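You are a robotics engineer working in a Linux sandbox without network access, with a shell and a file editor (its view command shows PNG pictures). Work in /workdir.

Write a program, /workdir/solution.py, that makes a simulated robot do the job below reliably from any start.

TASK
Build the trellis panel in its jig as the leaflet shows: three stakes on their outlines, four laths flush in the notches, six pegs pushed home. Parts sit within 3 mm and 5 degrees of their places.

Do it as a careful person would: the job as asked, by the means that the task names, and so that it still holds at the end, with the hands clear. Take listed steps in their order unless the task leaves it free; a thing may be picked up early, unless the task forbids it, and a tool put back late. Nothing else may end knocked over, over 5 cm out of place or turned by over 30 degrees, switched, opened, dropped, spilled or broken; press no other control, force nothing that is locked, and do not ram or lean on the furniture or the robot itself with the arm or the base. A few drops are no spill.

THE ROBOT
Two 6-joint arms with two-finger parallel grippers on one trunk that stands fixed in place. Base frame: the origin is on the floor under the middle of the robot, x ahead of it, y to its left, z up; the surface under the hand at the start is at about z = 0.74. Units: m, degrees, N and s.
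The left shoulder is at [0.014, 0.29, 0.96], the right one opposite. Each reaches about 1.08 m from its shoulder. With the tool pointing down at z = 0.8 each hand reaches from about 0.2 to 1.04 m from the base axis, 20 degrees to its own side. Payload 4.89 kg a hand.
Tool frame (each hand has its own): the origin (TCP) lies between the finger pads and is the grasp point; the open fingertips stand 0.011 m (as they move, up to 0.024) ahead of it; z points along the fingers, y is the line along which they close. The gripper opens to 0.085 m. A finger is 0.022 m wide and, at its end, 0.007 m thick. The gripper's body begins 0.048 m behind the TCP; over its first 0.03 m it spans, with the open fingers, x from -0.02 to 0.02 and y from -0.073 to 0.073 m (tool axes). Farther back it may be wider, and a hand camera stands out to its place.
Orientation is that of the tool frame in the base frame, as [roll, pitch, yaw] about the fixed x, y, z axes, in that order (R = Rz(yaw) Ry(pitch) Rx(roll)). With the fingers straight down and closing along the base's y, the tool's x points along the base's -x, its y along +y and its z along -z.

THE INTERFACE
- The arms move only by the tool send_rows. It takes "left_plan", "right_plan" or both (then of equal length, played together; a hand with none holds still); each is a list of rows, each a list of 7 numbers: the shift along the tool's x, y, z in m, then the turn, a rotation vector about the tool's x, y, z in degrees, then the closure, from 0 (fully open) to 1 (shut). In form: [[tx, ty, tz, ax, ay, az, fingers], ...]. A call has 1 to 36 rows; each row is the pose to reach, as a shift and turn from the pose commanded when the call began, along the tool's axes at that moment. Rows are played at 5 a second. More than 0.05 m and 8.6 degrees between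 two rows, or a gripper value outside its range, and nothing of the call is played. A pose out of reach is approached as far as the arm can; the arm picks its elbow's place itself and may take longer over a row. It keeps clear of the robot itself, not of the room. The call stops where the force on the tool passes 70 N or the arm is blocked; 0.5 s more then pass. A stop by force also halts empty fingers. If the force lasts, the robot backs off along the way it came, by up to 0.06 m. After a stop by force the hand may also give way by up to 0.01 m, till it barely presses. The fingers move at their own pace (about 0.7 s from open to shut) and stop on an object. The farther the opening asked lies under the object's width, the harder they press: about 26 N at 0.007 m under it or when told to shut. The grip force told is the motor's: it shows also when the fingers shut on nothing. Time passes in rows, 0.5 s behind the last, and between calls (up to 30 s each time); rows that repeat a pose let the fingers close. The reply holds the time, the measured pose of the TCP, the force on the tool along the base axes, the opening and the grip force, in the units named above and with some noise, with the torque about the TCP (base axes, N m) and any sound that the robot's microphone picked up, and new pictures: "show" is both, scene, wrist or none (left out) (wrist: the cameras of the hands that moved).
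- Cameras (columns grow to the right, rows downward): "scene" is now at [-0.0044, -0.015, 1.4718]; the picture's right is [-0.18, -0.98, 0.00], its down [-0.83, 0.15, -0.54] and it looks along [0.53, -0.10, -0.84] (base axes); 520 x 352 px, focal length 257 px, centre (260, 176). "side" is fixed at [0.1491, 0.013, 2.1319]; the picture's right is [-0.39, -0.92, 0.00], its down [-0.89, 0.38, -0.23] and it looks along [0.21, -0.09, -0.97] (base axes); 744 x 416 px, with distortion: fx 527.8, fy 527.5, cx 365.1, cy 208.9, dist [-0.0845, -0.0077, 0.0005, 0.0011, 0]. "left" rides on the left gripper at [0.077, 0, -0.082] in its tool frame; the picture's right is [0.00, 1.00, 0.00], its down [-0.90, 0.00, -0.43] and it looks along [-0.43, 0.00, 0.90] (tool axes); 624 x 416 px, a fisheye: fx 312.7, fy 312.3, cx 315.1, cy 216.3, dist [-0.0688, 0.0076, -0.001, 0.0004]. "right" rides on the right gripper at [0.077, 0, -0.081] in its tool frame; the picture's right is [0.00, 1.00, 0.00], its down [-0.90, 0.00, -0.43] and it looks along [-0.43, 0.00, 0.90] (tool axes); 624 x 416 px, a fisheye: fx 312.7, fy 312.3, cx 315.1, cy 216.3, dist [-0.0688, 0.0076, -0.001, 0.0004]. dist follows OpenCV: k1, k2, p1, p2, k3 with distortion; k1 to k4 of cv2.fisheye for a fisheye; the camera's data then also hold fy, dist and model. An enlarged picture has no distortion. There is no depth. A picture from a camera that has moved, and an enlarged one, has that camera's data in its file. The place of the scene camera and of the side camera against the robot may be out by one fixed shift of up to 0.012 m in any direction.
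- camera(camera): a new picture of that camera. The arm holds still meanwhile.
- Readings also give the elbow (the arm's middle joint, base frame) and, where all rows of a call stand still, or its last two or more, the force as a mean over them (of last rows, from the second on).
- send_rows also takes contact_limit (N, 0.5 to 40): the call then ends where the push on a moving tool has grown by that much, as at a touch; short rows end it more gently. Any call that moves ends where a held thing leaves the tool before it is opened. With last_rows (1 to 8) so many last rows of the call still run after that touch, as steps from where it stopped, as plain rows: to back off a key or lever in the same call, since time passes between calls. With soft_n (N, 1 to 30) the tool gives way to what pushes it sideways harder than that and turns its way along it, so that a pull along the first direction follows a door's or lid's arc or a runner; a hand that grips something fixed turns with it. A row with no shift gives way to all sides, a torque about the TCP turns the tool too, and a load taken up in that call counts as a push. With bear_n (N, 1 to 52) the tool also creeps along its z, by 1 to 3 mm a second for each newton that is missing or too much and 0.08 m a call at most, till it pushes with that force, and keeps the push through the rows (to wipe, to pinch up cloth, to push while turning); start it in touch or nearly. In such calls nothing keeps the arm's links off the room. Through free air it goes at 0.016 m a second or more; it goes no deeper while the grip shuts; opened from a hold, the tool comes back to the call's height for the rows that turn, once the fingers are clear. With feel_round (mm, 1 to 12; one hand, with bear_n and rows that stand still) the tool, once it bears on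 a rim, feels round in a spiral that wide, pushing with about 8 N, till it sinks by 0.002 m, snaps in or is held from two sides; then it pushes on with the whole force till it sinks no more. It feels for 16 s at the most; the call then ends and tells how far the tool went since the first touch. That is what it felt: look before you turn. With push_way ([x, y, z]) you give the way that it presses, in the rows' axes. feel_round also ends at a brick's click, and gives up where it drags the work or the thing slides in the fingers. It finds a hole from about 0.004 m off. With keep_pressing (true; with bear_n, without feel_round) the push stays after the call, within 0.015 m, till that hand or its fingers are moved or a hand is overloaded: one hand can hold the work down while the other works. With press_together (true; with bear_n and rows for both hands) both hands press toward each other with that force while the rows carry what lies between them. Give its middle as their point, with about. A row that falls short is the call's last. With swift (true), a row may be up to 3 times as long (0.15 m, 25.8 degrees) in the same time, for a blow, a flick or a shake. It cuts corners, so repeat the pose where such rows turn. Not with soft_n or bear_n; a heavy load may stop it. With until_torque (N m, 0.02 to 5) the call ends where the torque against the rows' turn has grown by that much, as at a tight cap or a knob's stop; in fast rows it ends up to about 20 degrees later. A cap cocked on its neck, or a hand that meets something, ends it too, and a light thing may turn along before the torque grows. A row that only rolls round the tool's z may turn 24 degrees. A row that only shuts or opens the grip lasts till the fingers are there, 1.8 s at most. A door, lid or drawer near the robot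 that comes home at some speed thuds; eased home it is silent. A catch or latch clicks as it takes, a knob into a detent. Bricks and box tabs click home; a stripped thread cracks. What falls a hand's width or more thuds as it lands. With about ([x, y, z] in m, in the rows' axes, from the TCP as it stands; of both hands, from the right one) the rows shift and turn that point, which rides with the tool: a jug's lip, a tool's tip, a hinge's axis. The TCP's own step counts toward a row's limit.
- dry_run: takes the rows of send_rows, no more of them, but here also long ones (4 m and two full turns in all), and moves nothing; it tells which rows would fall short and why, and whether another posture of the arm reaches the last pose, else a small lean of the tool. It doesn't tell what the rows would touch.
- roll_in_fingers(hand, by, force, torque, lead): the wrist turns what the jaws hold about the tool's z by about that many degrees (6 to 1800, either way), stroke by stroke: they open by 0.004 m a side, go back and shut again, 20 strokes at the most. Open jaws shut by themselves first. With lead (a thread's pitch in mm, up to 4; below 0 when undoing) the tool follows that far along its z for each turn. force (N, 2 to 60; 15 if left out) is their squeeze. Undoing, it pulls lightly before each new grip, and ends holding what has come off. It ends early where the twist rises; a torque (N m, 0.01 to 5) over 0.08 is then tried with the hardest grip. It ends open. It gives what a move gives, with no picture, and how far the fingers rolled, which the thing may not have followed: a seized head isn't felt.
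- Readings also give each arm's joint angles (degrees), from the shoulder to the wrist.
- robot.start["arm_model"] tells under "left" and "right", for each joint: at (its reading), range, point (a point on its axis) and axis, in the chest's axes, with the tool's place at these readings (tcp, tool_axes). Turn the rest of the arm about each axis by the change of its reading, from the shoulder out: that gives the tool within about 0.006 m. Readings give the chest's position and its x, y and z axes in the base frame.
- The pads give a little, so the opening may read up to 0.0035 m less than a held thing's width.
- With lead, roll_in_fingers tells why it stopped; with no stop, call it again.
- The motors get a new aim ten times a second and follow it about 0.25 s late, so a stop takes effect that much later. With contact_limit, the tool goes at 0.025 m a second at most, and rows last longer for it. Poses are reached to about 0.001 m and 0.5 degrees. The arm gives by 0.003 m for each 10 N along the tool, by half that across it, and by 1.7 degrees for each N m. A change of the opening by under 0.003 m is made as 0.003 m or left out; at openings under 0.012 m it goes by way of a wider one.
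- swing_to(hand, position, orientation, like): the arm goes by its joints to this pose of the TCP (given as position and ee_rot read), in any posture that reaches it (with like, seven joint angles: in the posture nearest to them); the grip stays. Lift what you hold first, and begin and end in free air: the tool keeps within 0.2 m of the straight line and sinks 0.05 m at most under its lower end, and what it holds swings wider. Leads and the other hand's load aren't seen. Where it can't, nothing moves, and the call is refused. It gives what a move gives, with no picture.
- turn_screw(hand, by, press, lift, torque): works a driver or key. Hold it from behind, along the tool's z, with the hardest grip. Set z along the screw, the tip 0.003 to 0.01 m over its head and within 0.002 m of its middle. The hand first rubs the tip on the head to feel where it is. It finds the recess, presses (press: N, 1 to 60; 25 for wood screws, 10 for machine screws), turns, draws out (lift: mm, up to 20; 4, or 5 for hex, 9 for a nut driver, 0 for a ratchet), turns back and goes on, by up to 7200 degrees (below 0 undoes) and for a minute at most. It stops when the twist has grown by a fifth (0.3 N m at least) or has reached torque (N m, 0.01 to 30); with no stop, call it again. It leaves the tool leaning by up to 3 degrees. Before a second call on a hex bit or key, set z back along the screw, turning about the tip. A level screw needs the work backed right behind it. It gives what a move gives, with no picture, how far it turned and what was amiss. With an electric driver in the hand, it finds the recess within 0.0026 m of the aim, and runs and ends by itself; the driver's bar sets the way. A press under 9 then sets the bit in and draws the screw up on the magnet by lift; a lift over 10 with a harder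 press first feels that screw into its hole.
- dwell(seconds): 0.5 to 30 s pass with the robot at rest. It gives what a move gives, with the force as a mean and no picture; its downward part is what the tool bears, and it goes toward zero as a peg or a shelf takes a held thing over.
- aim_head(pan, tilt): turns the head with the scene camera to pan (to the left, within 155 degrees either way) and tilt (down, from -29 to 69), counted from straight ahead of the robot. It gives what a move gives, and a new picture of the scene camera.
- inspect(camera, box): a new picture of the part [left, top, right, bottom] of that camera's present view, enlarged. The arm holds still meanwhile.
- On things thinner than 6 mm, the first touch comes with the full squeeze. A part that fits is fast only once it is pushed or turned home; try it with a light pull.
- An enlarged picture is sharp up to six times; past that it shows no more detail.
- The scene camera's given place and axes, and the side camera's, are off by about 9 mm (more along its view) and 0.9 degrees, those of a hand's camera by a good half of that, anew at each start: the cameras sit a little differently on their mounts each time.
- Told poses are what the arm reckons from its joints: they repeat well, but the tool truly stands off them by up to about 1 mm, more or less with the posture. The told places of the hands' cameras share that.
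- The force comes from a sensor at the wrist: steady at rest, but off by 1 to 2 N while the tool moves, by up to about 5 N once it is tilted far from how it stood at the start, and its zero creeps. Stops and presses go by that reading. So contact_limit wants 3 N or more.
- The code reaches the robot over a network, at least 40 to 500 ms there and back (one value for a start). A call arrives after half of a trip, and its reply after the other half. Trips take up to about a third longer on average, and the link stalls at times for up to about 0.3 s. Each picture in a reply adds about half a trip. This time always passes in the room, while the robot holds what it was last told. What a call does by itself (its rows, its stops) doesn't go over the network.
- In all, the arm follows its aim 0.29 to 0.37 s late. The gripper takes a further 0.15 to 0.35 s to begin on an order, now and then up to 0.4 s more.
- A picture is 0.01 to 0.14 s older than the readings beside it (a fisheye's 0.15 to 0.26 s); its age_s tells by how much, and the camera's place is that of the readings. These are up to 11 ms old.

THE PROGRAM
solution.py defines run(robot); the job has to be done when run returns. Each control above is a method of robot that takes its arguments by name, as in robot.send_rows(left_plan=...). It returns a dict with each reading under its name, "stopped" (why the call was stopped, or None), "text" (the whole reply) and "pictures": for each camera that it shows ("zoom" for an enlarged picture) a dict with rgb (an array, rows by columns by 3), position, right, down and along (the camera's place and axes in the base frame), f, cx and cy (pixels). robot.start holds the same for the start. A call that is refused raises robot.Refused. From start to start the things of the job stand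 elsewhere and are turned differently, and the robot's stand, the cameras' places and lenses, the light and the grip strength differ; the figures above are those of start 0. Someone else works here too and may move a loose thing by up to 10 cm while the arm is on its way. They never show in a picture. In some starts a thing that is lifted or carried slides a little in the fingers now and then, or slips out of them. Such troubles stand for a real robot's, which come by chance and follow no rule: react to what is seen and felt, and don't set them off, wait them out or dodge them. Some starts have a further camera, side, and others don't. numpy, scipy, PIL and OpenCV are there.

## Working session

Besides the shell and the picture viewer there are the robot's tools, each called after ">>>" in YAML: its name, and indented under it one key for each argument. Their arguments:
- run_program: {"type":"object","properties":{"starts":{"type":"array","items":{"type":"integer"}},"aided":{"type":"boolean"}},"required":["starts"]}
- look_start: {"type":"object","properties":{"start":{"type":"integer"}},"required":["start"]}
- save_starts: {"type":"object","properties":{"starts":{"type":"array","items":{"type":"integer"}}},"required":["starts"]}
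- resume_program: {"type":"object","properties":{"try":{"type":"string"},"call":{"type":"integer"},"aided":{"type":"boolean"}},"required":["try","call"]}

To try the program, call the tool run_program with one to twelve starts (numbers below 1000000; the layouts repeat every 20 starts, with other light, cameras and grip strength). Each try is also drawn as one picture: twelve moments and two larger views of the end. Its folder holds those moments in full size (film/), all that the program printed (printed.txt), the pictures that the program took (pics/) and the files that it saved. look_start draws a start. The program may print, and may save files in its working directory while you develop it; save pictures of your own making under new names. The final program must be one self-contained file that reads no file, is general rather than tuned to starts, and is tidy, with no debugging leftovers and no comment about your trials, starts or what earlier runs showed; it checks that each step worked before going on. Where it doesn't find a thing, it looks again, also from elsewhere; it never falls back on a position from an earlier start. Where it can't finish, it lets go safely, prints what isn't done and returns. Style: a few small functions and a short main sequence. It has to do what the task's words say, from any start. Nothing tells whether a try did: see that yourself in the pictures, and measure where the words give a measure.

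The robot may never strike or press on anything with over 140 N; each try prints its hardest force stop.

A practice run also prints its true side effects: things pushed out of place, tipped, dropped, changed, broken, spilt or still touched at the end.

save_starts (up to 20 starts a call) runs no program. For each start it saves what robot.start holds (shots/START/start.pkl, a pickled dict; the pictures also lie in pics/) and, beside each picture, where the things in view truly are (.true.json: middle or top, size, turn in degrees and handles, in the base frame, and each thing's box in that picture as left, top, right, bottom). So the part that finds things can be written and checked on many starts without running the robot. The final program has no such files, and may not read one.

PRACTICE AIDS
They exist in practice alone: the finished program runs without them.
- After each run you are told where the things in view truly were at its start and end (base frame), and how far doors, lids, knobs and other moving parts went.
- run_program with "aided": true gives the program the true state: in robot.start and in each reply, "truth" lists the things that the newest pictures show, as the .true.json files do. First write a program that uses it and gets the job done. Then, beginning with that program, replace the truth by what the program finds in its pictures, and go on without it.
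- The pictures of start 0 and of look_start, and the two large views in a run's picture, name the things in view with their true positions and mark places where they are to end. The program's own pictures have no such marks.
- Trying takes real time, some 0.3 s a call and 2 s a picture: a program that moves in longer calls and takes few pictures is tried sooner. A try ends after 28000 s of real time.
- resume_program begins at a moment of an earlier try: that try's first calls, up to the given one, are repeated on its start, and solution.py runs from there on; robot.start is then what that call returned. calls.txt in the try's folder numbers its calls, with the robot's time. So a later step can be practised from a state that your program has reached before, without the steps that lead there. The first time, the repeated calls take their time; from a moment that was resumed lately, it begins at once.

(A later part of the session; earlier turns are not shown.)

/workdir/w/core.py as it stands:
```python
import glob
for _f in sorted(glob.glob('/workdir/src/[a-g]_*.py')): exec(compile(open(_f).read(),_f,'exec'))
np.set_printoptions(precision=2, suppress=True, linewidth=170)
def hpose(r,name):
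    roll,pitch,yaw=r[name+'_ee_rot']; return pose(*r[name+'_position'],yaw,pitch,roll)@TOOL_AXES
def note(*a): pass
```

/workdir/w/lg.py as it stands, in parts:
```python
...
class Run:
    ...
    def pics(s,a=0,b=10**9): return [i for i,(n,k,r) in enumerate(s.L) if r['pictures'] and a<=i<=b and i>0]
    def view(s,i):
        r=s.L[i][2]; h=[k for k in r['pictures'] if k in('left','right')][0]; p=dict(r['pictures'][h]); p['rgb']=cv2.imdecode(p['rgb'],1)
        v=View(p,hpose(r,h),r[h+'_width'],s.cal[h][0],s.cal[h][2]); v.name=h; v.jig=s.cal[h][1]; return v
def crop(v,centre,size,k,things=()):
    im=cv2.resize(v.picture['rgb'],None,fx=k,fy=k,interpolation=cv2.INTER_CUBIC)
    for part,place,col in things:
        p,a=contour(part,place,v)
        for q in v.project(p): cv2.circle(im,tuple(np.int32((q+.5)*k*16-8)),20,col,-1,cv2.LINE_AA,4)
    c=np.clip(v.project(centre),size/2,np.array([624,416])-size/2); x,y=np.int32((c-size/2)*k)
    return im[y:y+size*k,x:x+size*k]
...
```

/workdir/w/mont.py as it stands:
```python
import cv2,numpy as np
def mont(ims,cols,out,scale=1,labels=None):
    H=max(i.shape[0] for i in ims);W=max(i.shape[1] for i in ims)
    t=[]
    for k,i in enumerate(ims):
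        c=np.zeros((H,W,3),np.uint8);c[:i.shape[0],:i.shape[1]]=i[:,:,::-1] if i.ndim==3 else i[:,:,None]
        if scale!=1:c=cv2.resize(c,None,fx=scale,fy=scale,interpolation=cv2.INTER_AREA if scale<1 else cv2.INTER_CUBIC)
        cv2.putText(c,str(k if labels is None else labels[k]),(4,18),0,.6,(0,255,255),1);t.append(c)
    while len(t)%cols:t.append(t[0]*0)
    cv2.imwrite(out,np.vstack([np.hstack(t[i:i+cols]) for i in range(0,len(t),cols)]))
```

View /tmp/a.png

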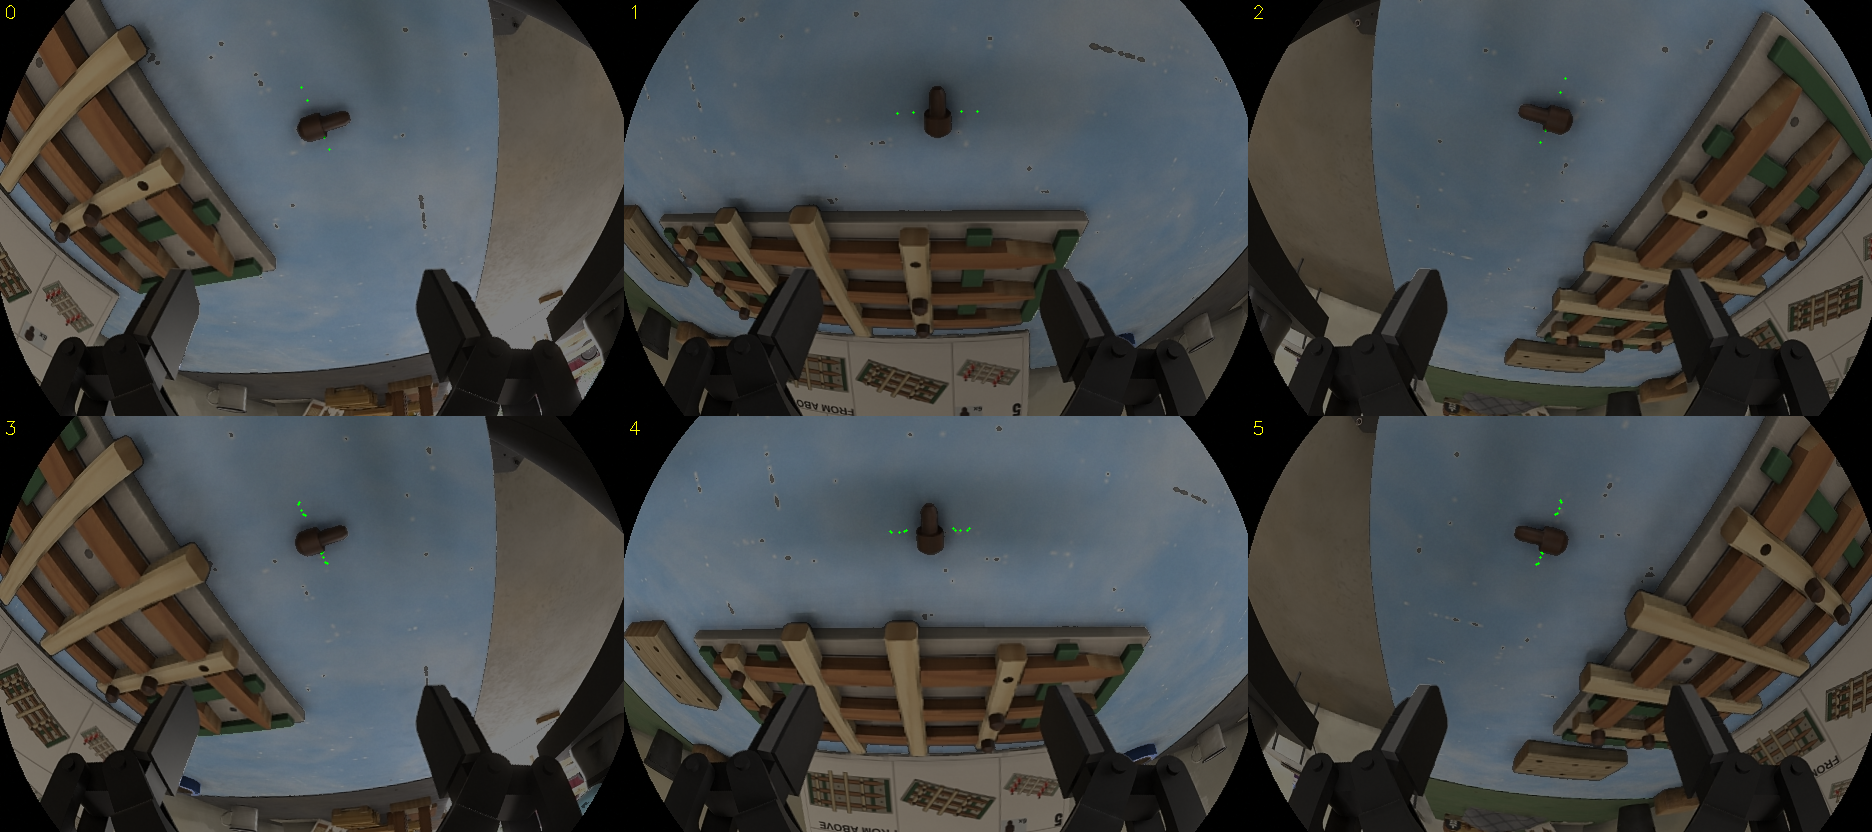

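```bash
cd /workdir/w; for s in 5 18 0; do echo == $s; grep -e plans -e FAILED -e drag -e rubbed ../runs/011_start$s/notes.txt | sed 's/np.float64//g' | cut -c1-110 | awk '{print}' | head -8; done; cat > t1.py <<'E'
from lg import *
R=Run('011_start7'); ims=[];lab=[]
for i in R.pics(0,450):
    v=R.view(i); c=np.array([.53,-.046,.75])
    if abs(v.camera[2,3]-1.12)<0.03 and abs(v.camera[0,3]-.66)<.05 and abs(v.camera[1,3]+.09)<.03:
        ims.append(crop(v,c,120,2)); lab.append(i)
mont(ims,6,'/tmp/a.png',labels=lab)
E
python t1.py; cat ../runs/011_start*/notes.txt | grep -e "in hand" -e lowered -e rubbed | python -c "
import sys,re
for l in sys.stdin:
    v=[float(x) for x in re.findall(r'-?\d+\.?\d*',l)]
    if 'hand' in l and (max(map(abs,v[1:4]))>1.2 or max(map(abs,v[4:7]))>2.4 or v[7]<0.7) or 'hand' not in l and v[3]>1.5 or 'rub' in l: print(l.strip())
"
```

```text
== 5
83 plans ((0.7), 'right', -88, (0.99), 0.032) False
138 plans ((0.7), 'right', 85, (1.0), 0.032) False
205 plans ((50.7), 'left', 90, (1.0), 0.032) ((50.7), 'right', 90, (1.0), 0.032) False
205 drag [-25.   0.   0.]
224 plans ((0.7), 'right', -91, (0.99), 0.032) False
273 plans ((0.0), 'right', 3, (1.0), 0.032) False
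294 rubbed [0.55 0.22 0.44]
324 plans ((0.2), 'left', 41, (1.0), 0.032) False
== 18
56 plans ((0.7), 'right', -94, (1.0), 0.032) False
105 plans ((0.7), 'right', 90, (1.0), 0.032) False
170 plans ((22.7), 'right', 90, (0.99), 0.032) False
191 rubbed [ 0.52 -0.54 -0.77]
221 plans ((0.0), 'right', 3, (1.0), 0.032) False
272 plans ((0.6), 'left', 148, (1.0), 0.032) False
323 plans ((0.0), 'right', -6, (1.0), 0.032) False
373 plans ((0.4), 'left', 5, (1.0), 0.032) False
== 0
55 plans ((4.7), 'right', -90, (0.99), 0.032) False
103 plans ((0.7), 'right', -88, (1.0), 0.032) False
152 plans ((4.5), 'right', -92, (0.99), 0.032) False
201 plans ((0.3), 'right', -65, (1.0), 0.032) False
222 rubbed [ 0.67  0.7  -0.04]
252 plans ((0.1), 'left', -30, (1.0), 0.032) False
272 rubbed [ 0.31 -0.68  0.16]
303 plans ((0.4), 'left', 0, (1.0), 0.032) False
221 lowered [0.31 0.19 7.06]
222 rubbed [ 0.67  0.7  -0.04]
271 lowered [-0.04 -0.27  7.15]
272 rubbed [ 0.31 -0.68  0.16]
70 in hand [1.4  0.59 0.61] [-0.   -0.07 -0.35] 0.949
121 in hand [-0.32 -0.17  1.46] [-0.   -0.01  0.09] 0.917
126 lowered [0.04 0.09 3.25]
127 rubbed [ 0.25 -0.72 -0.65]
173 in hand [ 0.15 -0.04  1.41] [-0.    0.44  0.28] 0.966
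75 lowered [-0.04 -0.19  1.98]
190 lowered [0.33 0.27 2.53]
191 rubbed [ 0.52 -0.54 -0.77]
288 in hand [-0.08 -0.31  1.67] [ 0.    0.03 -0.06] 0.875
293 lowered [-0.07 -0.19  7.14]
294 rubbed [0.55 0.22 0.44]
394 lowered [0.46 0.22 1.54]
284 in hand [ 0.69 -0.33  1.93] [-0.    0.56 -0.05] 0.94
```

View /tmp/a.png

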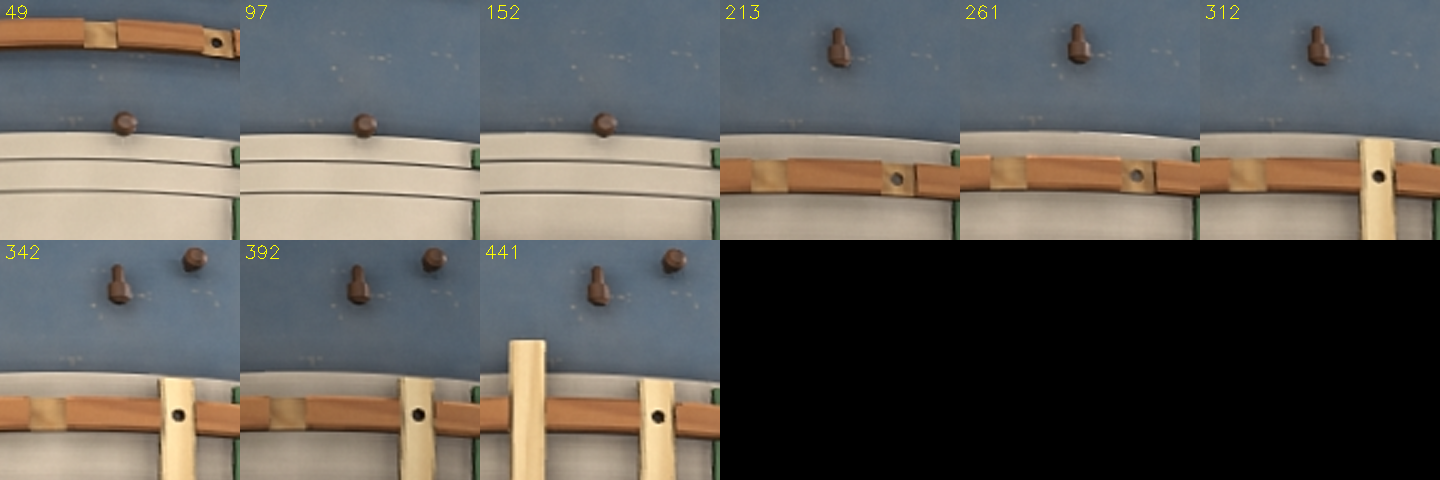

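```bash
cd /workdir/w; awk '$1>150 && $1<214' ../runs/011_start7/notes.txt | sed 's/np.float64//g' | cut -c1-130; cat > t1.py <<'E'
from lg import *
R=Run('011_start7'); ims=[];lab=[]
for i in range(172,212):
    n,k,r=R.L[i]; h='left' if 'left_plan' in k else 'right'
    print(i,h[0],r[h+'_position'],r[h+'_ee_rot'][2],r[h+'_width'],r[h+'_ft_force'],(r['stopped'] or '')[:20]) if r[h+'_position'][2]<.82 and i%2 else 0
E
python t1.py
```

```text
158 examined peg [553.94 -45.75 754.  ] [555.97 -46.06 753.85] 0.569 [ 0. -0.  1.] 0.667
164 examined peg [ 556.94 -156.75  754.  ] [ 556.42 -155.75  753.53] -39.075 [-0.31 -0.25  0.92] 0.92
170 examined stake [ 769.94 -333.75  748.  ] [ 773.16 -337.52  747.89] -90.747 [0. 0. 1.] 0.721
170 plans ((0.7), 'right', 89, (1.0), 0.032) False
174 hover 0.973
180 grip 0.191 0.02 19.1
186 in hand [-0.36 -0.42 -0.17] [-0.   -0.21 -0.23] 0.975
191 lowered [-0.1   0.2   0.04]
200 pressed 20 0.478 1.5
208 pressed 20 0.38 1.1
173 r [0.7723, -0.3752, 0.8171] -90.6 0.032 [0.9, 1.0, 0.5] 
175 r [0.7724, -0.3748, 0.7865] -90.6 0.032 [0.8, 0.4, 0.5] 
177 r [0.7724, -0.3747, 0.7876] -91.1 0.032 [0.5, 1.2, 0.4] 
179 r [0.7717, -0.3747, 0.7669] -91.0 0.032 [0.8, 0.8, 0.0] 
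181 r [0.7715, -0.3749, 0.7866] -91.0 0.02 [1.2, 0.9, -1.6] 
185 r [0.589, -0.0537, 0.8143] 89.5 0.02 [0.4, 1.0, -0.3] 
187 r [0.5873, -0.0528, 0.7907] 90.1 0.02 [1.1, 0.6, 0.5] 
189 r [0.5878, -0.0529, 0.7912] 90.1 0.02 [0.6, 0.6, -0.4] 
191 r [0.588, -0.0525, 0.779] 90.1 0.02 [0.8, 0.7, 3.3] 
193 r [0.588, -0.0524, 0.8178] 90.1 0.0283 [-0.2, 0.8, -0.4] 
197 r [0.5881, -0.2032, 0.8068] 179.7 0.0 [0.9, 1.1, 0.4] 
199 r [0.5877, -0.2025, 0.806] -179.8 0.0 [0.8, 0.9, -0.4] 
201 r [0.587, -0.203, 0.8164] 179.7 0.0 [0.4, 0.5, -0.2] 
205 r [0.5876, 0.0225, 0.8067] -179.9 0.0 [0.3, 1.0, 0.5] 
207 r [0.5878, 0.0223, 0.807] -179.9 0.0 [0.6, 0.6, -0.1] 
209 r [0.5875, 0.0224, 0.8161] -179.9 0.0 [1.0, 0.9, -0.6] 
```

```bash
cd /workdir && wc -l src/*.py && cat src/a_geom.py src/b_view.py
```

```text
   84 src/a_geom.py
  240 src/b_view.py
  247 src/c_parts.py
  118 src/d_hand.py
   34 src/dev.py
  185 src/e_cell.py
   84 src/f_plan.py
  184 src/g_job.py
 1176 total
"""Builds the trellis panel in its jig: three stakes, two drilled laths, two long laths, six pegs.

Poses are 4x4 matrices in the base frame, lengths are metres and angles degrees.
A hand's frame has its origin at the TCP, z up the fingers, y along their closing
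line and x away from the hand's camera. A part's frame is at its middle, with x along
a stake or lath (toward a stake's point) and z up (toward a peg's head). The jig's frame
is at the middle of its plate's top, with x toward the stakes' points.
"""
import contextlib
import itertools
from collections import namedtuple

import cv2
import numpy as np
from numpy.linalg import inv, norm
from scipy.ndimage import gaussian_filter, gaussian_filter1d, map_coordinates
from scipy.optimize import least_squares
from scipy.spatial import ConvexHull
from scipy.spatial.transform import Rotation

TABLE = 0.74
PLATE = 0.012
WIDE = 0.0853
ROWS = (-0.06, 0.0, 0.06)
NOTCHES = (-0.15, -0.075, 0.0, 0.075)
DRILLED = (-0.15, 0.075)
TOOL_AXES = np.diag([-1.0, 1.0, -1.0, 1.0])


class Failed(Exception):
    """A step could not be done."""


# ---------------------------------------------------------------- geometry

def pose(x=0.0, y=0.0, z=0.0, yaw=0.0, pitch=0.0, roll=0.0):
    return frame(Rotation.from_euler("xyz", [roll, pitch, yaw], degrees=True).as_matrix(), (x, y, z))


def frame(axes, origin):
    result = np.eye(4)
    result[:3, :3], result[:3, 3] = axes, origin
    return result


def nudge(step):
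    """The pose made of a shift and a rotation vector in radians."""
    return frame(Rotation.from_rotvec(step[3:6]).as_matrix(), step[:3])


def offset(start, end):
    """The shift and the rotation vector from one pose to another, in the first one's axes."""
    step = inv(start) @ end
    return step[:3, 3], Rotation.from_matrix(step[:3, :3]).as_rotvec(degrees=True)


def apply(place, points):
    return np.asarray(points, float) @ place[:3, :3].T + place[:3, 3]


def heading(place):
    return np.degrees(np.arctan2(-place[0, 1], place[1, 1]))


def wrap(angle):
    return (angle + 180) % 360 - 180


def unit(vectors):
    return vectors / (norm(vectors, axis=-1, keepdims=True) + 1e-12)


def lattice(xs, ys, zs):
    return np.stack(np.meshgrid(xs, ys, zs, indexing="ij"), -1).astype(float)


def circle(radius, z=0.0, count=20):
    turn = np.linspace(0, 2 * np.pi, count, endpoint=False)
    return np.c_[radius * np.cos(turn), radius * np.sin(turn), np.full(count, z)]


def ramp(value, low, high):
    return np.clip((value - low) / (high - low), 0, 1).astype(np.float32)


# ---------------------------------------------------------------- pictures

def told_place(picture):
    axes = np.column_stack([picture["right"], picture["down"], picture["along"]])
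    return frame(Rotation.from_matrix(axes).as_matrix(), picture["position"])


class View:
    """A hand camera's picture, with its warmth, greenness and brightness measured against the mat's colour."""

    def __init__(self, picture, hand_pose, opening, mount, mat_colour):
        self.picture, self.hand_pose, self.opening = picture, hand_pose, opening
        self.camera = hand_pose @ mount
        self.rgb = picture["rgb"].astype(np.float32)
        red, green, blue = np.moveaxis(np.log((self.rgb + 6) / (np.float32(mat_colour) + 6)), -1, 0)
        self.warmth, self.greenness, self.brightness = 2 * red - green - blue, 2 * green - red - blue, red
        self.mat = ramp(-abs(self.warmth), -0.36, -0.2) * ramp(-self.greenness, -0.36, -0.2)

    def project(self, points, camera=None):
        camera = self.camera if camera is None else camera
        lens = self.picture
        ray = (np.asarray(points) - camera[:3, 3]) @ camera[:3, :3]
        if lens.get("model") == "fisheye":
            aside = np.hypot(ray[..., 0], ray[..., 1]) + 1e-12
            angle = np.arctan2(aside, ray[..., 2])
            scale = angle * np.polyval([*lens["dist"][::-1], 1], angle ** 2) / aside
        else:
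            scale = 1 / np.maximum(ray[..., 2], 1e-6)
        return ray[..., :2] * scale[..., None] * (lens["f"], lens.get("fy", lens["f"])) + (lens["cx"], lens["cy"])

    def sample(self, image, points):
        """The values of a one-channel image at these points in space; zero outside it."""
        pixels = np.moveaxis(self.project(points), -1, 0)
        return map_coordinates(image, pixels[::-1], order=1, output=np.float32)

    def shows(self, points):
        """Whether these points are in the picture and not behind the hand's own fingers."""
        pixels = self.project(points)
        size = np.array(self.rgb.shape[1::-1])
        inside = np.all((pixels > 5) & (pixels < size - 6), -1)
        if self.picture.get("model") == "fisheye":
            inside &= norm(pixels - size / 2, axis=-1) < 0.47 * size[0]
        to_hand = inv(self.hand_pose)
        eye = apply(to_hand, self.camera[:3, 3])
        flat = flatten(apply(to_hand, points), eye)
        for solid in finger_solids(self.opening):
            inside &= ~within(ConvexHull(flatten(solid, eye)), flat)
        return inside


def flatten(points, eye):
    """Central projection from the eye onto a level plane below it."""
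    return (points[..., :2] - eye[:2]) / np.maximum(eye[2] - points[..., 2:], 1e-3)


def within(hull, flat):
    return np.all(flat @ hull.equations[:, :2].T + hull.equations[:, 2] < 0, -1)


def overhead(view, image, cell, height):
    """The image as a map of a level plane round the camera, and the map's points."""
    span = np.arange(-1.3 * (view.camera[2, 3] - TABLE), 1.3 * (view.camera[2, 3] - TABLE), cell)
    points = lattice(view.camera[0, 3] + span, view.camera[1, 3] + span, [height])[:, :, 0]
    return view.sample(image, points), points


def mean_of(region):
    return np.float32(region / region.sum())


def fingertip(opening):
    """How far the fingertips stand ahead of the TCP."""
    return 0.024 - (opening - 0.015) ** 2 / 0.38


def finger_solids(opening):
    """Corner points of the two pads, their linkages and the palm."""
    tip, half = -fingertip(opening), opening / 2
    solids = [lattice((-0.02, 0.02), (-0.07, 0.07), (0.044, 0.07))]
    for side in (-1, 1):
        solids.append(lattice((-0.012, 0.012), side * (half + np.array([0, 0.009])), (tip - 0.001, tip + 0.04)))
        solids.append(np.vstack([lattice((-0.015, 0.015), side * (half + np.array([0, 0.03])), (tip + 0.034,)),
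                                 lattice((-0.02, 0.02), side * np.array([0.005, 0.075]), (0.05,))]))
    return [solid.reshape(-1, 3) for solid in solids]


def crosswise(view, points, along):
    """The pixels of points on a contour, and the directions from its left to its right there."""
    pixels = view.project(points)
    tangent = unit(view.project(points + 1e-4 * along) - pixels)
    return pixels, tangent[:, ::-1] * (-1, 1)


def profiles(image, pixels, across, steps):
    """The image's values across a contour, averaged a little along it."""
    track = pixels[:, None] + steps[:, None] * across[:, None]
    tangent = across[:, None, ::-1] * (1, -1)
    return np.mean([map_coordinates(image, np.moveaxis(track + k * tangent, -1, 0)[::-1], order=1) for k in (-1, 0, 1)], 0)


def nearest_peak(strength, clear, steps, reach):
    """Where each profile has its nearest strong peak, and whether it has one."""
    clear &= (abs(steps) <= reach) & (strength >= np.roll(strength, 1, 1)) & (strength >= np.roll(strength, -1, 1))
    rows = np.arange(len(strength))
    best = np.argmax(clear * np.sqrt(abs(strength)) / (1 + (steps / reach) ** 2), 1)
    before, peak, after = (strength[rows, best + k] for k in (-1, 0, 1))
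    shift = steps[best] + 0.25 * np.clip((before - after) / (2 * (before - 2 * peak + after) - 1e-9), -1, 1)
    return shift[:, None], clear[rows, best]


def find_lines(view, points, along, reach):
    """Searches across a contour for a thin dark line. Gives the pixels found, the way searched and the hits."""
    pixels, across = crosswise(view, points, along)
    steps = np.arange(-reach - 4, reach + 4.01, 0.25)
    profile = profiles(view.brightness, pixels, across, steps)
    sides = np.array([np.roll(profile, 12, 1), np.roll(profile, -12, 1)])
    clear = (sides.min(0) - profile > 0.05) & (np.ptp(sides, axis=0) < 0.3) & (sides.min(0) > 0.15)
    shift, hits = nearest_peak(gaussian_filter1d(profile, 3, order=2), clear, steps, reach)
    return pixels + shift * across, across, hits


def find_edges(view, points, along, reach, contrast):
    """Like find_lines, for an edge where the contrast image falls; it lies where the two colours mix evenly."""
    pixels, across = crosswise(view, points, along)
    steps = np.arange(-reach - 4, reach + 4.01, 0.25)
    fall = -12 * gaussian_filter1d(profiles(contrast, pixels, across, steps), 3.5, order=1)
    shift, hits = nearest_peak(fall, fall > 0.08, steps, reach)
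    pixels = pixels + shift * across
    for half in (2.5, 2.0):
        steps = np.linspace(-half, half, 12)
        colours = np.dstack([profiles(view.rgb[..., channel], pixels, across, steps) for channel in range(3)])
        colours -= colours[:, -1:]
        share = (colours * colours[:, :1]).sum(-1) / ((colours[:, :1] ** 2).sum(-1) + 1e-6)
        pixels = pixels + (np.clip(share, 0, 1).mean(1, keepdims=True) - 0.5) * 2.2 * half * across
    return pixels, across, hits


# ---------------------------------------------------------------- the jig

def jig_height(points):
    """The height of the bare jig, or of the table beside it, at points in the jig's frame."""
    u, v = points[..., 0], abs(points[..., 1])
    stops = abs(abs(u) - 0.19) < 0.009
    guides = ((abs(u - 0.12) < 0.009) | (abs(u + 0.114) < 0.009)) & (abs((v + 0.03) % 0.06 - 0.03) > 0.0105)
    plate = np.where((abs(u) < 0.204) & (v < 0.087), 0.0, -PLATE)
    return np.where((stops | guides) & (v < 0.082), 0.008, plate)


def jig_outlines():
    """Points on the three printed outlines, and the lines' directions there."""
    lines = []
    for v in ROWS:
        lines.append(((-0.1783, v - 0.007), (-0.1783, v + 0.007), 10))
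        for side in (-0.01, 0.01):
            lines += [((-0.172, v + side), (-0.135, v + side), 6), ((-0.095, v + side), (0.1, v + side), 20),
                      ((0.1442, v + 0.9 * side), (0.1683, v + 0.3 * side), 10)]
    points = np.vstack([np.linspace((*a, 0), (*b, 0), count) for a, b, count in lines])
    along = np.vstack([np.tile(unit(np.subtract((*b, 0), (*a, 0))), (count, 1)) for a, b, count in lines])
    return points, along


def spot_jig(view):
    """The jig's rough pose from its colours, and how well they match."""
    ground = lattice(np.arange(0.2, 1.1, 0.004), np.arange(-0.7, 0.7, 0.004), [TABLE + PLATE])[:, :, 0]
    image = np.dstack([view.sample(view.rgb[..., channel], ground) for channel in range(3)])
    patch = lattice(*[np.arange(-0.24, 0.24, 0.004)] * 2, [0])[:, :, 0]
    colours = np.float32([(70, 100, 140), (210, 210, 210), (80, 130, 90)])
    results = []
    for yaw in range(50, 131, 2):
        local = apply(pose(yaw=-yaw), patch)
        rows, columns = np.nonzero((abs(local[..., 0]) < 0.216) & (abs(local[..., 1]) < 0.099))
        local = local[rows.min():rows.max() + 1, columns.min():columns.max() + 1]
        match = cv2.matchTemplate(image, colours[np.sign(jig_height(local)).astype(int) + 1], cv2.TM_CCOEFF_NORMED)
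        corner = ground[np.unravel_index(match.argmax(), match.shape)]
        results.append((pose(*corner - patch[rows.min(), columns.min()], yaw), match.max()))
    return max(results, key=lambda result: result[1])


def align_outlines(view, jig):
    """Shifts a rough pose of the jig to where most of its outlines fall on dark lines."""
    dark_lines = cv2.morphologyEx(view.brightness, cv2.MORPH_BLACKHAT, np.ones((7, 7), np.uint8))
    dark_lines = cv2.GaussianBlur(ramp(dark_lines, 0.05, 0.25), (0, 0), 1)
    points = jig_outlines()[0][::2]
    shifts = lattice(np.arange(-0.021, 0.022, 0.003), np.arange(-0.018, 0.0181, 0.001),
                     np.arange(-0.018, 0.019, 0.006)).reshape(-1, 1, 3)
    results = []
    for yaw in (-1.5, -0.75, 0, 0.75, 1.5):
        match = view.sample(dark_lines, apply(jig @ pose(yaw=yaw), points + shifts)).mean(1)
        results.append((jig @ pose(yaw=yaw) @ pose(*shifts[match.argmax(), 0]), match.max()))
    return max(results, key=lambda result: result[1])


def calibrate(views, mount):
    """Finds the camera's true mount and the jig's pose together, from the outlines in several views."""
    points, along = jig_outlines()
    rough = spot_jig(views[0])[0]
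    first = max((align_outlines(views[0], rough @ pose(yaw=yaw)) for yaw in (0, 180)), key=lambda found: found[1])[0]
    step, edges = np.zeros(12), {}

    def errors(step):
        places = apply(first @ nudge(step[:6]), points)
        gaps = [((view.project(places, view.hand_pose @ mount @ nudge(step[6:])) - found) * across).sum(1)[good]
                for view, (found, across, good) in edges.items()]
        return np.concatenate([*gaps, 1e4 * step[3:5], 100 * step[6:9], 50 * step[9:]])

    for new, reach in [([view], 5) for view in views] + [(views, 4), (views, 2)]:
        for view in new:
            view.camera = view.hand_pose @ mount @ nudge(step[6:])
            jig = first @ nudge(step[:6])
            jig = jig if view in edges else align_outlines(view, jig)[0]
            edges[view] = find_lines(view, apply(jig, points), along @ jig[:3, :3].T, reach)
        step = least_squares(errors, step, loss="soft_l1" if reach > 4 else "cauchy", f_scale=0.5, x_scale=1e-3, max_nfev=40).x
    quality = np.sum(abs(errors(step)) < 1) / (len(points) * len(views))
    return mount @ nudge(step[6:]), first @ nudge(step[:6]), quality


def mat_colour(view, jig):
    """The colour of the mat round the jig."""
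    ground = lattice(np.arange(-0.3, 0.3, 0.01), (-0.11, -0.1, 0.1, 0.11, 0.12), [-PLATE]).reshape(-1, 3)
    ground = apply(jig, np.vstack([ground, lattice((-0.25, -0.23, 0.23, 0.25), np.arange(-0.1, 0.1, 0.01), [-PLATE]).reshape(-1, 3)]))
    colours = np.column_stack([view.sample(view.rgb[..., channel], ground[view.shows(ground)]) for channel in range(3)])
    blueness = colours[:, 2] / (colours[:, 0] + 10)
    return np.median(colours[blueness >= np.median(blueness)], 0)


def spot_leaflet(view, jig):
    """The middle of the foot of the leaflet that stands behind the jig, with x pointing back."""
    paper = ramp(view.warmth, 0.2, 0.4) * ramp(view.brightness, 0.05, 0.3)
    image, points = overhead(view, paper, 0.004, TABLE)
    image[jig_height(0.9 * apply(inv(jig), points)) >= 0] = 0
    behind = (points[..., 0] > jig[0, 3] + 0.08) & (abs(points[..., 1] - jig[1, 3]) < 0.25)
    patch = lattice(*[0.004 * np.arange(-64, 65)] * 2, [0])[:, :, 0]
    results = []
    for yaw in range(-30, 31, 2):
        back, aside, _ = np.moveaxis(apply(pose(yaw=-yaw), patch), -1, 0)
        face = (abs(back - 0.012) < 0.012) & (abs(aside) < 0.21)
        score = behind * cv2.filter2D(image, -1, mean_of(face) - mean_of(~face & (abs(back) < 0.024) & (abs(aside) < 0.25)))
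        results.append((pose(*points[np.unravel_index(score.argmax(), score.shape)], yaw), score.max()))
    return max(results, key=lambda result: result[1])[0]
```

```bash
cd /workdir && cat src/c_parts.py src/d_hand.py
```

```text
# ---------------------------------------------------------------- the parts

ON_BENCH = (0.01, 0.01, 0.0002, 0.1, 0.1, 5)


def block(start, end, top, half_width=0.01, end_half_width=0.01, bottom=-0.008):
    """Corner points of a length of stick; at full height its top edges are chamfered."""
    chamfer = 0.0025 * (top > 0)
    return np.array([(x, side * max(half - inset, 0.001), z)
                     for x, half in ((start, half_width), (end, end_half_width)) for side in (-1, 1)
                     for inset, z in ((0, bottom), (0, top - chamfer), (chamfer, top))])


def between(places, length):
    """The stretches of a stick that notches at these places leave whole."""
    cuts = [-length / 2, *(place + side * 0.0104 for place in places for side in (-1, 1)), length / 2]
    return list(zip(cuts[::2], cuts[1::2]))


class Part:
    """A kind of part. Its shape is a list of convex pieces."""

    def __init__(self, name, pieces):
        self.name, self.pieces = name, pieces
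        self.corners = np.vstack(pieces)
        self.extent = self.corners.max(0)

    def marks(self):
        """Points on edges within the silhouette, and the edges' directions."""
        return np.empty((0, 3)), np.empty((0, 3))


class Stick(Part):
    """A stake or lath."""

    width, viewing_distance = 0.02, 0.27
    play_in_hand = (0.005, 0.001, 0.001, 0.1, 1, 0.5)

    @property
    def half(self):
        return self.extent[0]

    def contrast(self, view):
        return view.warmth

    def spot(self, view, weight):
        """Rough poses of what may be such sticks, with scores."""
        image, points = overhead(view, self.likeness(view), 0.003, TABLE + 0.014)
        image *= weight(points)
        count = int(self.half / 0.003) + 9
        patch = lattice(*[0.003 * np.arange(-count, count + 1)] * 2, [0])[:, :, 0]
        yaws, scores = np.arange(0, 180, 2.5), []
        for yaw in yaws:
            along, across, _ = np.moveaxis(abs(apply(pose(yaw=-yaw), patch)), -1, 0)
            body, ends = along < self.half, abs(along - self.half - 0.013) < 0.009
            kernel = (mean_of(body & (across < 0.008)) - 0.7 * mean_of(body & (abs(across - 0.02) < 0.004))
                      - 0.4 * mean_of(ends & (across < 0.008)))
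            scores.append(cv2.filter2D(image, -1, kernel))
        best, turn = np.max(scores, 0), yaws[np.argmax(scores, 0)]
        return [(pose(*points[cell][:2], TABLE + 0.008, turn[cell]), best[cell]) for cell in peaks(best, 0.6, 11)]

    def guesses(self, views, rough):
        """Sets of poses to start a fit from, each with its freedom: flat on the bench, or resting on something."""
        shifts = list(itertools.product((0, -0.012, 0.012), (0, 180)))
        yield [rough @ pose(x, 0, 0, yaw) for x, yaw in shifts], ON_BENCH
        raised = itertools.product(shifts, (0, -0.006, 0.006), (0.008, 0.018, 0.028))
        yield [rough @ pose(x, y, z, yaw) for (x, yaw), y, z in raised], (0.01, 0.01, 0.01, 2, 5, 5)

    def keys(self, points):
        """The groups of contour points that all have to match: the whole and each end."""
        return [abs(points[:, 0]) < 1, points[:, 0] > self.half - 0.001, points[:, 0] < 0.001 - self.half]

    def grips(self, place):
        """Poses of the hand that would take the stick where it lies, with their costs."""
        return [(place @ pose(yaw=yaw) @ pose(along, 0, 0.019), 40 * abs(along - self.hold))
                for yaw in (0, 180) for along in self.hold + 0.0075 * np.arange(-8, 6) if along > 0.012 - self.half]


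class Stake(Stick):
    hold, turns, press_points = -0.0375, (0,), (-0.1125, 0.1125)

    def __init__(self):
        blocks = [block(start, min(end, 0.14), 0.008) for start, end in between(NOTCHES, 0.36)]
        super().__init__("stake", [block(-0.18, 0.14, 0), block(0.14, 0.18, 0.008, 0.01, 0.002), *blocks])

    def marks(self):
        points = lattice(np.ravel(between(NOTCHES, 0.36))[1:-1], np.linspace(-0.005, 0.005, 6), [0.008])
        return points.reshape(-1, 3), np.repeat([(0, 1, 0), (0, -1, 0)] * 4, 6, 0)

    def likeness(self, view):
        return ramp(view.warmth, 0.9, 1.2) * ramp(view.brightness, -0.1, 0.3)

    def keys(self, points):
        return [abs(points[:, 0]) < 1, points[:, 0] > 0.15, points[:, 0] < -0.179]


class Lath(Stick):
    hold, turns, press_points = -0.03, (0, 180), (-0.06, 0.06)

    def __init__(self, name, length):
        blocks = [block(start, end, 0.008, bottom=-0.007) for start, end in between(ROWS, length)]
        super().__init__(name, [block(-length / 2, length / 2, 0.008, bottom=0), *blocks])

    def contrast(self, view):
        return np.minimum(view.warmth, 2.05 - view.warmth)

    def likeness(self, view):
        return ramp(view.warmth, 0.2, 0.4) * ramp(-view.warmth, -1.35, -1.15) * ramp(view.brightness, 0.1, 0.4)


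class Peg(Part):
    width, viewing_distance = 0.014, 0.17
    hold, turns, press_points = 0, range(0, 360, 15), (0,)
    play_in_hand = (0.001, 0.001, 0.001, 3, 3, 1)

    def __init__(self):
        super().__init__("peg", [np.vstack([circle(0.0068, 0.0008), circle(0.0068, 0.0112), circle(0.0042, 0.0139)]),
                                 np.vstack([circle(0.0038, 0.0008), circle(0.0038, -0.011), circle(0.0022, -0.0139)])])

    def contrast(self, view):
        return view.warmth - 0.5 * view.brightness

    def likeness(self, view):
        return ramp(view.warmth, 0.45, 0.75) * ramp(-view.brightness, -0.55, -0.3)

    def spot(self, view, weight):
        image, points = overhead(view, self.likeness(view), 0.0015, TABLE + 0.014)
        image *= weight(points)
        radius = norm(lattice(*[0.0015 * np.arange(-14, 15)] * 2, [0])[:, :, 0], axis=-1)
        score = cv2.filter2D(image, -1, mean_of(radius < 0.0068) - 1.3 * mean_of(abs(radius - 0.017) < 0.004))
        return [(pose(*points[cell]), score[cell]) for cell in peaks(score, 0.55, 9)]

    def guesses(self, views, rough):
        """The head is where all views show a peg's colour. The peg stands on the bench, or points any way."""
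        span = np.arange(-0.03, 0.03, 0.0015)
        space = lattice(rough[0, 3] + span, rough[1, 3] + span, TABLE + 0.03 + span)
        solid = np.min([view.sample(self.likeness(view), space) for view in views], 0)
        score = gaussian_filter(solid, 2.5, mode="constant") - 6 * norm((space - rough[:3, 3])[..., :2], axis=-1)
        head = space[np.unravel_index(score.argmax(), score.shape)]
        yield [pose(*head[:2], TABLE + 0.014)], ON_BENCH
        leans = [(0, 0), (0, 180), *itertools.product(range(0, 360, 45), (35, 90))]
        yield [pose(*head, yaw, pitch) @ pose(z=-0.006) for yaw, pitch in leans], (0.01, 0.01, 0.01, 12, 12, 1)

    def keys(self, points):
        return [points[:, 2] > 0, points[:, 2] < -0.001]

    def grips(self, place):
        head, axis = apply(place, (0, 0, 0.007)), place[:3, 2]
        bearing = np.degrees(np.arctan2(axis[1], axis[0]))
        if axis[2] > 0.99:
            stances = [(yaw, 0) for yaw in self.turns]
        else:
            stances = itertools.product((bearing, bearing + 180), (0, -15, 15, -30, 45, 58))
        return [(pose(*head, yaw, pitch) @ pose(-along, 0, 0.0185), 60 * abs(along))
                for yaw, pitch in stances for along in (0, -0.0075, 0.0075)]


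class Hole(Part):
    """The mouth of a hole in a drilled lath, in the frame of the peg that belongs there."""

    def __init__(self):
        super().__init__("hole", [circle(0.0042, 0.001)])

    def contrast(self, view):
        return -view.brightness


STAKE, DRILLED_LATH, LONG_LATH = Stake(), Lath("drilled lath", 0.166), Lath("long lath", 0.21)
PEG, HOLE = Peg(), Hole()


def contour(part, place, view):
    """Points on the part's silhouette and on its notches' edges, with the part's wood to their left."""
    eye = view.camera[:3, 3]
    pieces = [apply(place, piece) for piece in part.pieces]
    hulls = [ConvexHull(flatten(piece, eye)) for piece in pieces]
    points, along = [], []
    for piece, hull in zip(pieces, hulls):
        ring = piece[hull.vertices]
        for start, end in zip(ring, np.roll(ring, -1, 0)):
            count = int(np.clip(norm(end - start) / 0.0025, 1, 40))
            points += [start + (k + 0.5) / count * (end - start) for k in range(count)]
            along += [unit(end - start)] * count
    points, along = np.array(points), np.array(along)
    beside = flatten(points + 0.0003 * unit(np.cross(along, eye - points)), eye)
    outer = ~np.any([within(hull, beside) for hull in hulls], 0)
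    marks, ways = part.marks()
    points, along = np.vstack([points[outer], apply(place, marks)]), np.vstack([along[outer], ways @ place[:3, :3].T])
    shown = view.shows(points)
    return points[shown], along[shown]


def fit(part, views, place, freedom, reaches=(8, 4, 2.5)):
    """Moves a guessed pose onto the part's edges, mostly within the given freedom along and about its own axes.

    Gives the pose, the contour's points in the part's frame and which of them lie on an edge.
    """
    weights, step = 1 / np.r_[freedom[:3], np.radians(freedom[3:])], np.zeros(6)

    def gaps(step):
        return np.concatenate([((view.project(apply(place @ nudge(step), points)) - found) * across).sum(1)
                               for view, points, found, across, _ in edges])

    for reach in reaches:
        edges, current = [], place @ nudge(step)
        for view in views:
            points, along = contour(part, current, view)
            edges.append((view, apply(inv(current), points), *find_edges(view, points, along, reach, part.contrast(view))))
        good = np.concatenate([edge[-1] for edge in edges])

        def errors(step):
            gap = gaps(step)[good] * 5 / reach
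            return np.r_[np.sign(gap) * np.sqrt(np.log1p(gap ** 2) * 12 * len(views) / len(good)), weights * step]

        step = least_squares(errors, step, x_scale=1e-3, max_nfev=25).x
    return place @ nudge(step), np.vstack([edge[1] for edge in edges]), good & (abs(gaps(step)) < 1.3)


def peaks(score, least, apart):
    """The cells of a map's local maxima."""
    highest = cv2.dilate(score, np.ones((apart, apart), np.uint8))
    return [tuple(cell) for cell in np.argwhere((score > least) & (score >= highest))]


def best_fit(part, views, guesses, freedom, whole=True):
    """The best of the fits from these guesses, and the share of its contour that matches where it matches least."""
    def rated(guess, reaches):
        place, points, hits = fit(part, views, guess, freedom, reaches)
        shares = [hits[group].mean() for group in part.keys(points) if group.any()] if whole else [hits.mean()]
        return place, min(shares), np.mean(shares)

    tried = sorted((rated(guess, (8, 4)) for guess in guesses), key=lambda result: -result[2])
    return max((rated(result[0], (6, 3, 2)) for result in tried[:3]), key=lambda result: result[2])[:2]


def recognise(part, views, rough):
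    """The pose of the part near a rough one and how well it matches; the plainer set of guesses is preferred."""
    best = None, 0
    for guesses, freedom in part.guesses(views, rough):
        place, match = best_fit(part, views, guesses, freedom)
        if match > best[1] + 0.1:
            best = place, match
        if best[1] > 0.75:
            break
    return best


# ---------------------------------------------------------------- the arms

def hand_points(opening):
    """Points on the hand's fingers, body, camera and wrist."""
    tip = -fingertip(opening)
    pads = [lattice(np.linspace(-0.012, 0.012, 7), side * (opening / 2 + np.array([0.001, 0.004, 0.008])), [tip])
            for side in (-1, 1)]
    camera = lattice((-0.105, -0.06), (-0.025, 0.025), (0.07, 0.115))
    wrist = [circle(0.045, z, 8) for z in (0.1, 0.15, 0.2, 0.25)]
    return np.vstack([points.reshape(-1, 3) for points in (*pads, *finger_solids(opening), camera, *wrist)])


def aimed(point, distance, yaw=0.0, pitch=0.0, roll=0.0):
    """The hand's pose from which its camera sees a point from that far, a little above the picture's middle."""
    return pose(*point, yaw, pitch, roll) @ pose(0.077 - 0.2 * distance, 0, 0.98 * distance - 0.082)


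class Hand:
    """One arm with its gripper and camera. Its pose is the measured one, its aim the commanded one."""

    def __init__(self, robot, name):
        self.robot, self.name = robot, name
        self.read(robot.start)
        self.closure = 0.0
        self.shoulder = np.add(robot.start["chest position"], robot.start["arm_model"][name]["point"][0])
        self.home = pose(0.42, np.copysign(0.62, self.shoulder[1]), TABLE + 0.34)
        self.mount = inv(self.pose) @ told_place(robot.start["pictures"][name])
        self.mat_colour = np.full(3, 90.0)
        self.jig = None

    def read(self, reply):
        roll, pitch, yaw = reply[self.name + "_ee_rot"]
        self.pose = self.aim = pose(*reply[self.name + "_position"], yaw, pitch, roll) @ TOOL_AXES
        self.opening, self.reply = reply[self.name + "_width"], reply

    def bearing(self, place):
        """The heading of the arm's upright plane for a pose of the hand."""
        x, y, _ = apply(place, (0, 0, 0.242)) - self.shoulder
        return np.degrees(np.arctan2(y, x) + np.copysign(np.arcsin(0.134 / max(np.hypot(x, y), 0.134)), self.shoulder[1]))

    def margin(self, place):
        """Roughly how far a pose lies within the arm's reach, with the forearm off the trunk and the bench."""
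        bearing = self.bearing(place)
        outward, normal = pose(yaw=bearing)[:3, :2].T
        link = unit(np.cross(normal, place[:3, 2]))
        wrist = apply(place, (0, 0, 0.242)) - 0.1 * link
        stretch = np.hypot((wrist - self.shoulder) @ outward, wrist[2] - self.shoulder[2])
        twist = np.degrees(np.arctan2(link @ place[:3, 1], link @ place[:3, 0]))
        across = -bearing * np.sign(self.shoulder[1])
        return min(0.8 - stretch, 3 * (stretch - 0.16), (160 - abs(twist)) / 200, (53 - across) / 200, wrist[2] - TABLE - 0.11)

    def path(self, start, goal, step):
        """Poses along a straight line; the wrist turns the way that its stops allow."""
        turns = [self.bearing(end) + wrap(heading(end) - self.bearing(end)) for end in (start, goal)]
        leans = [pose(yaw=-turn)[:3, :3] @ end[:3, :3] for turn, end in zip(turns, (start, goal))]
        lean = Rotation.from_matrix(leans[0].T @ leans[1]).as_rotvec()
        shift = goal[:3, 3] - start[:3, 3]
        count = int(max(norm(shift) / step, (abs(turns[1] - turns[0]) + np.degrees(norm(lean))) / 7)) + 1
        return [pose(*start[:3, 3] + share * shift, turns[0] + share * (turns[1] - turns[0]))
                @ frame(leans[0], 0) @ nudge(np.r_[0, 0, 0, share * lean])
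                for share in np.arange(1, count + 1) / count]

    def play(self, poses, **options):
        """Goes through the poses. Only a move that feels for contact may be stopped."""
        for first in range(0, len(poses), 24):
            batch = (self.path(self.pose, poses[first], 0.045) + poses[first + 1:first + 24])[:36]
            rows = [[*map(float, np.concatenate(offset(self.aim @ TOOL_AXES, place @ TOOL_AXES))), self.closure]
                    for place in batch]
            try:
                self.read(self.robot.send_rows(**{self.name + "_plan": rows}, **options))
            except self.robot.Refused as refusal:
                raise Failed(f"the {self.name} arm refused a move: {refusal}") from refusal
            if "contact_limit" in options:
                if self.reply["stopped"]:
                    return
                self.aim = batch[-1]
            elif self.reply["stopped"]:
                raise Failed(self.reply["stopped"].split(";")[0])

    def move(self, goal, step=0.04, rest=0, **options):
        self.play(self.path(self.pose, goal, step) + [goal] * rest, **options)

    def settle(self, goal):
        """Goes to the goal and takes out what error is left."""
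        for _ in range(4):
            self.move(goal, 0.02, rest=2)
            shift, turn = map(norm, offset(self.pose, goal))
            if shift < 0.00025 and turn < 0.16:
                break
        if shift > 0.003 or turn > 2:
            raise Failed(f"the {self.name} hand doesn't get to its place")

    def feel(self, goal, limit=4.0, beyond=0.0, step=0.0015):
        """Creeps down to the goal, or beyond it, till it touches something; gives its height over the goal."""
        self.move(pose(z=-beyond) @ goal, step, contact_limit=limit)
        return self.pose[2, 3] - goal[2, 3]

    def rise(self, height, step=0.01):
        self.move(pose(z=height) @ self.pose, step)

    def set_fingers(self, opening):
        closure = float(np.clip(1 - opening / WIDE, 0, 1))
        if closure != self.closure:
            self.closure = closure
            self.play([self.aim] * 3)

    def holds(self, part):
        return self.reply[self.name + "_grasp_force"] > 6 and -0.0045 < self.opening - part.width < 0.002

    def check_grip(self, part):
        if not self.holds(part):
            raise Failed(f"the {self.name} hand doesn't hold the {part.name}")

    def look(self):
        self.play([self.aim] * 2, show="wrist")
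        return View(self.reply["pictures"][self.name], self.pose, self.opening, self.mount, self.mat_colour)
```

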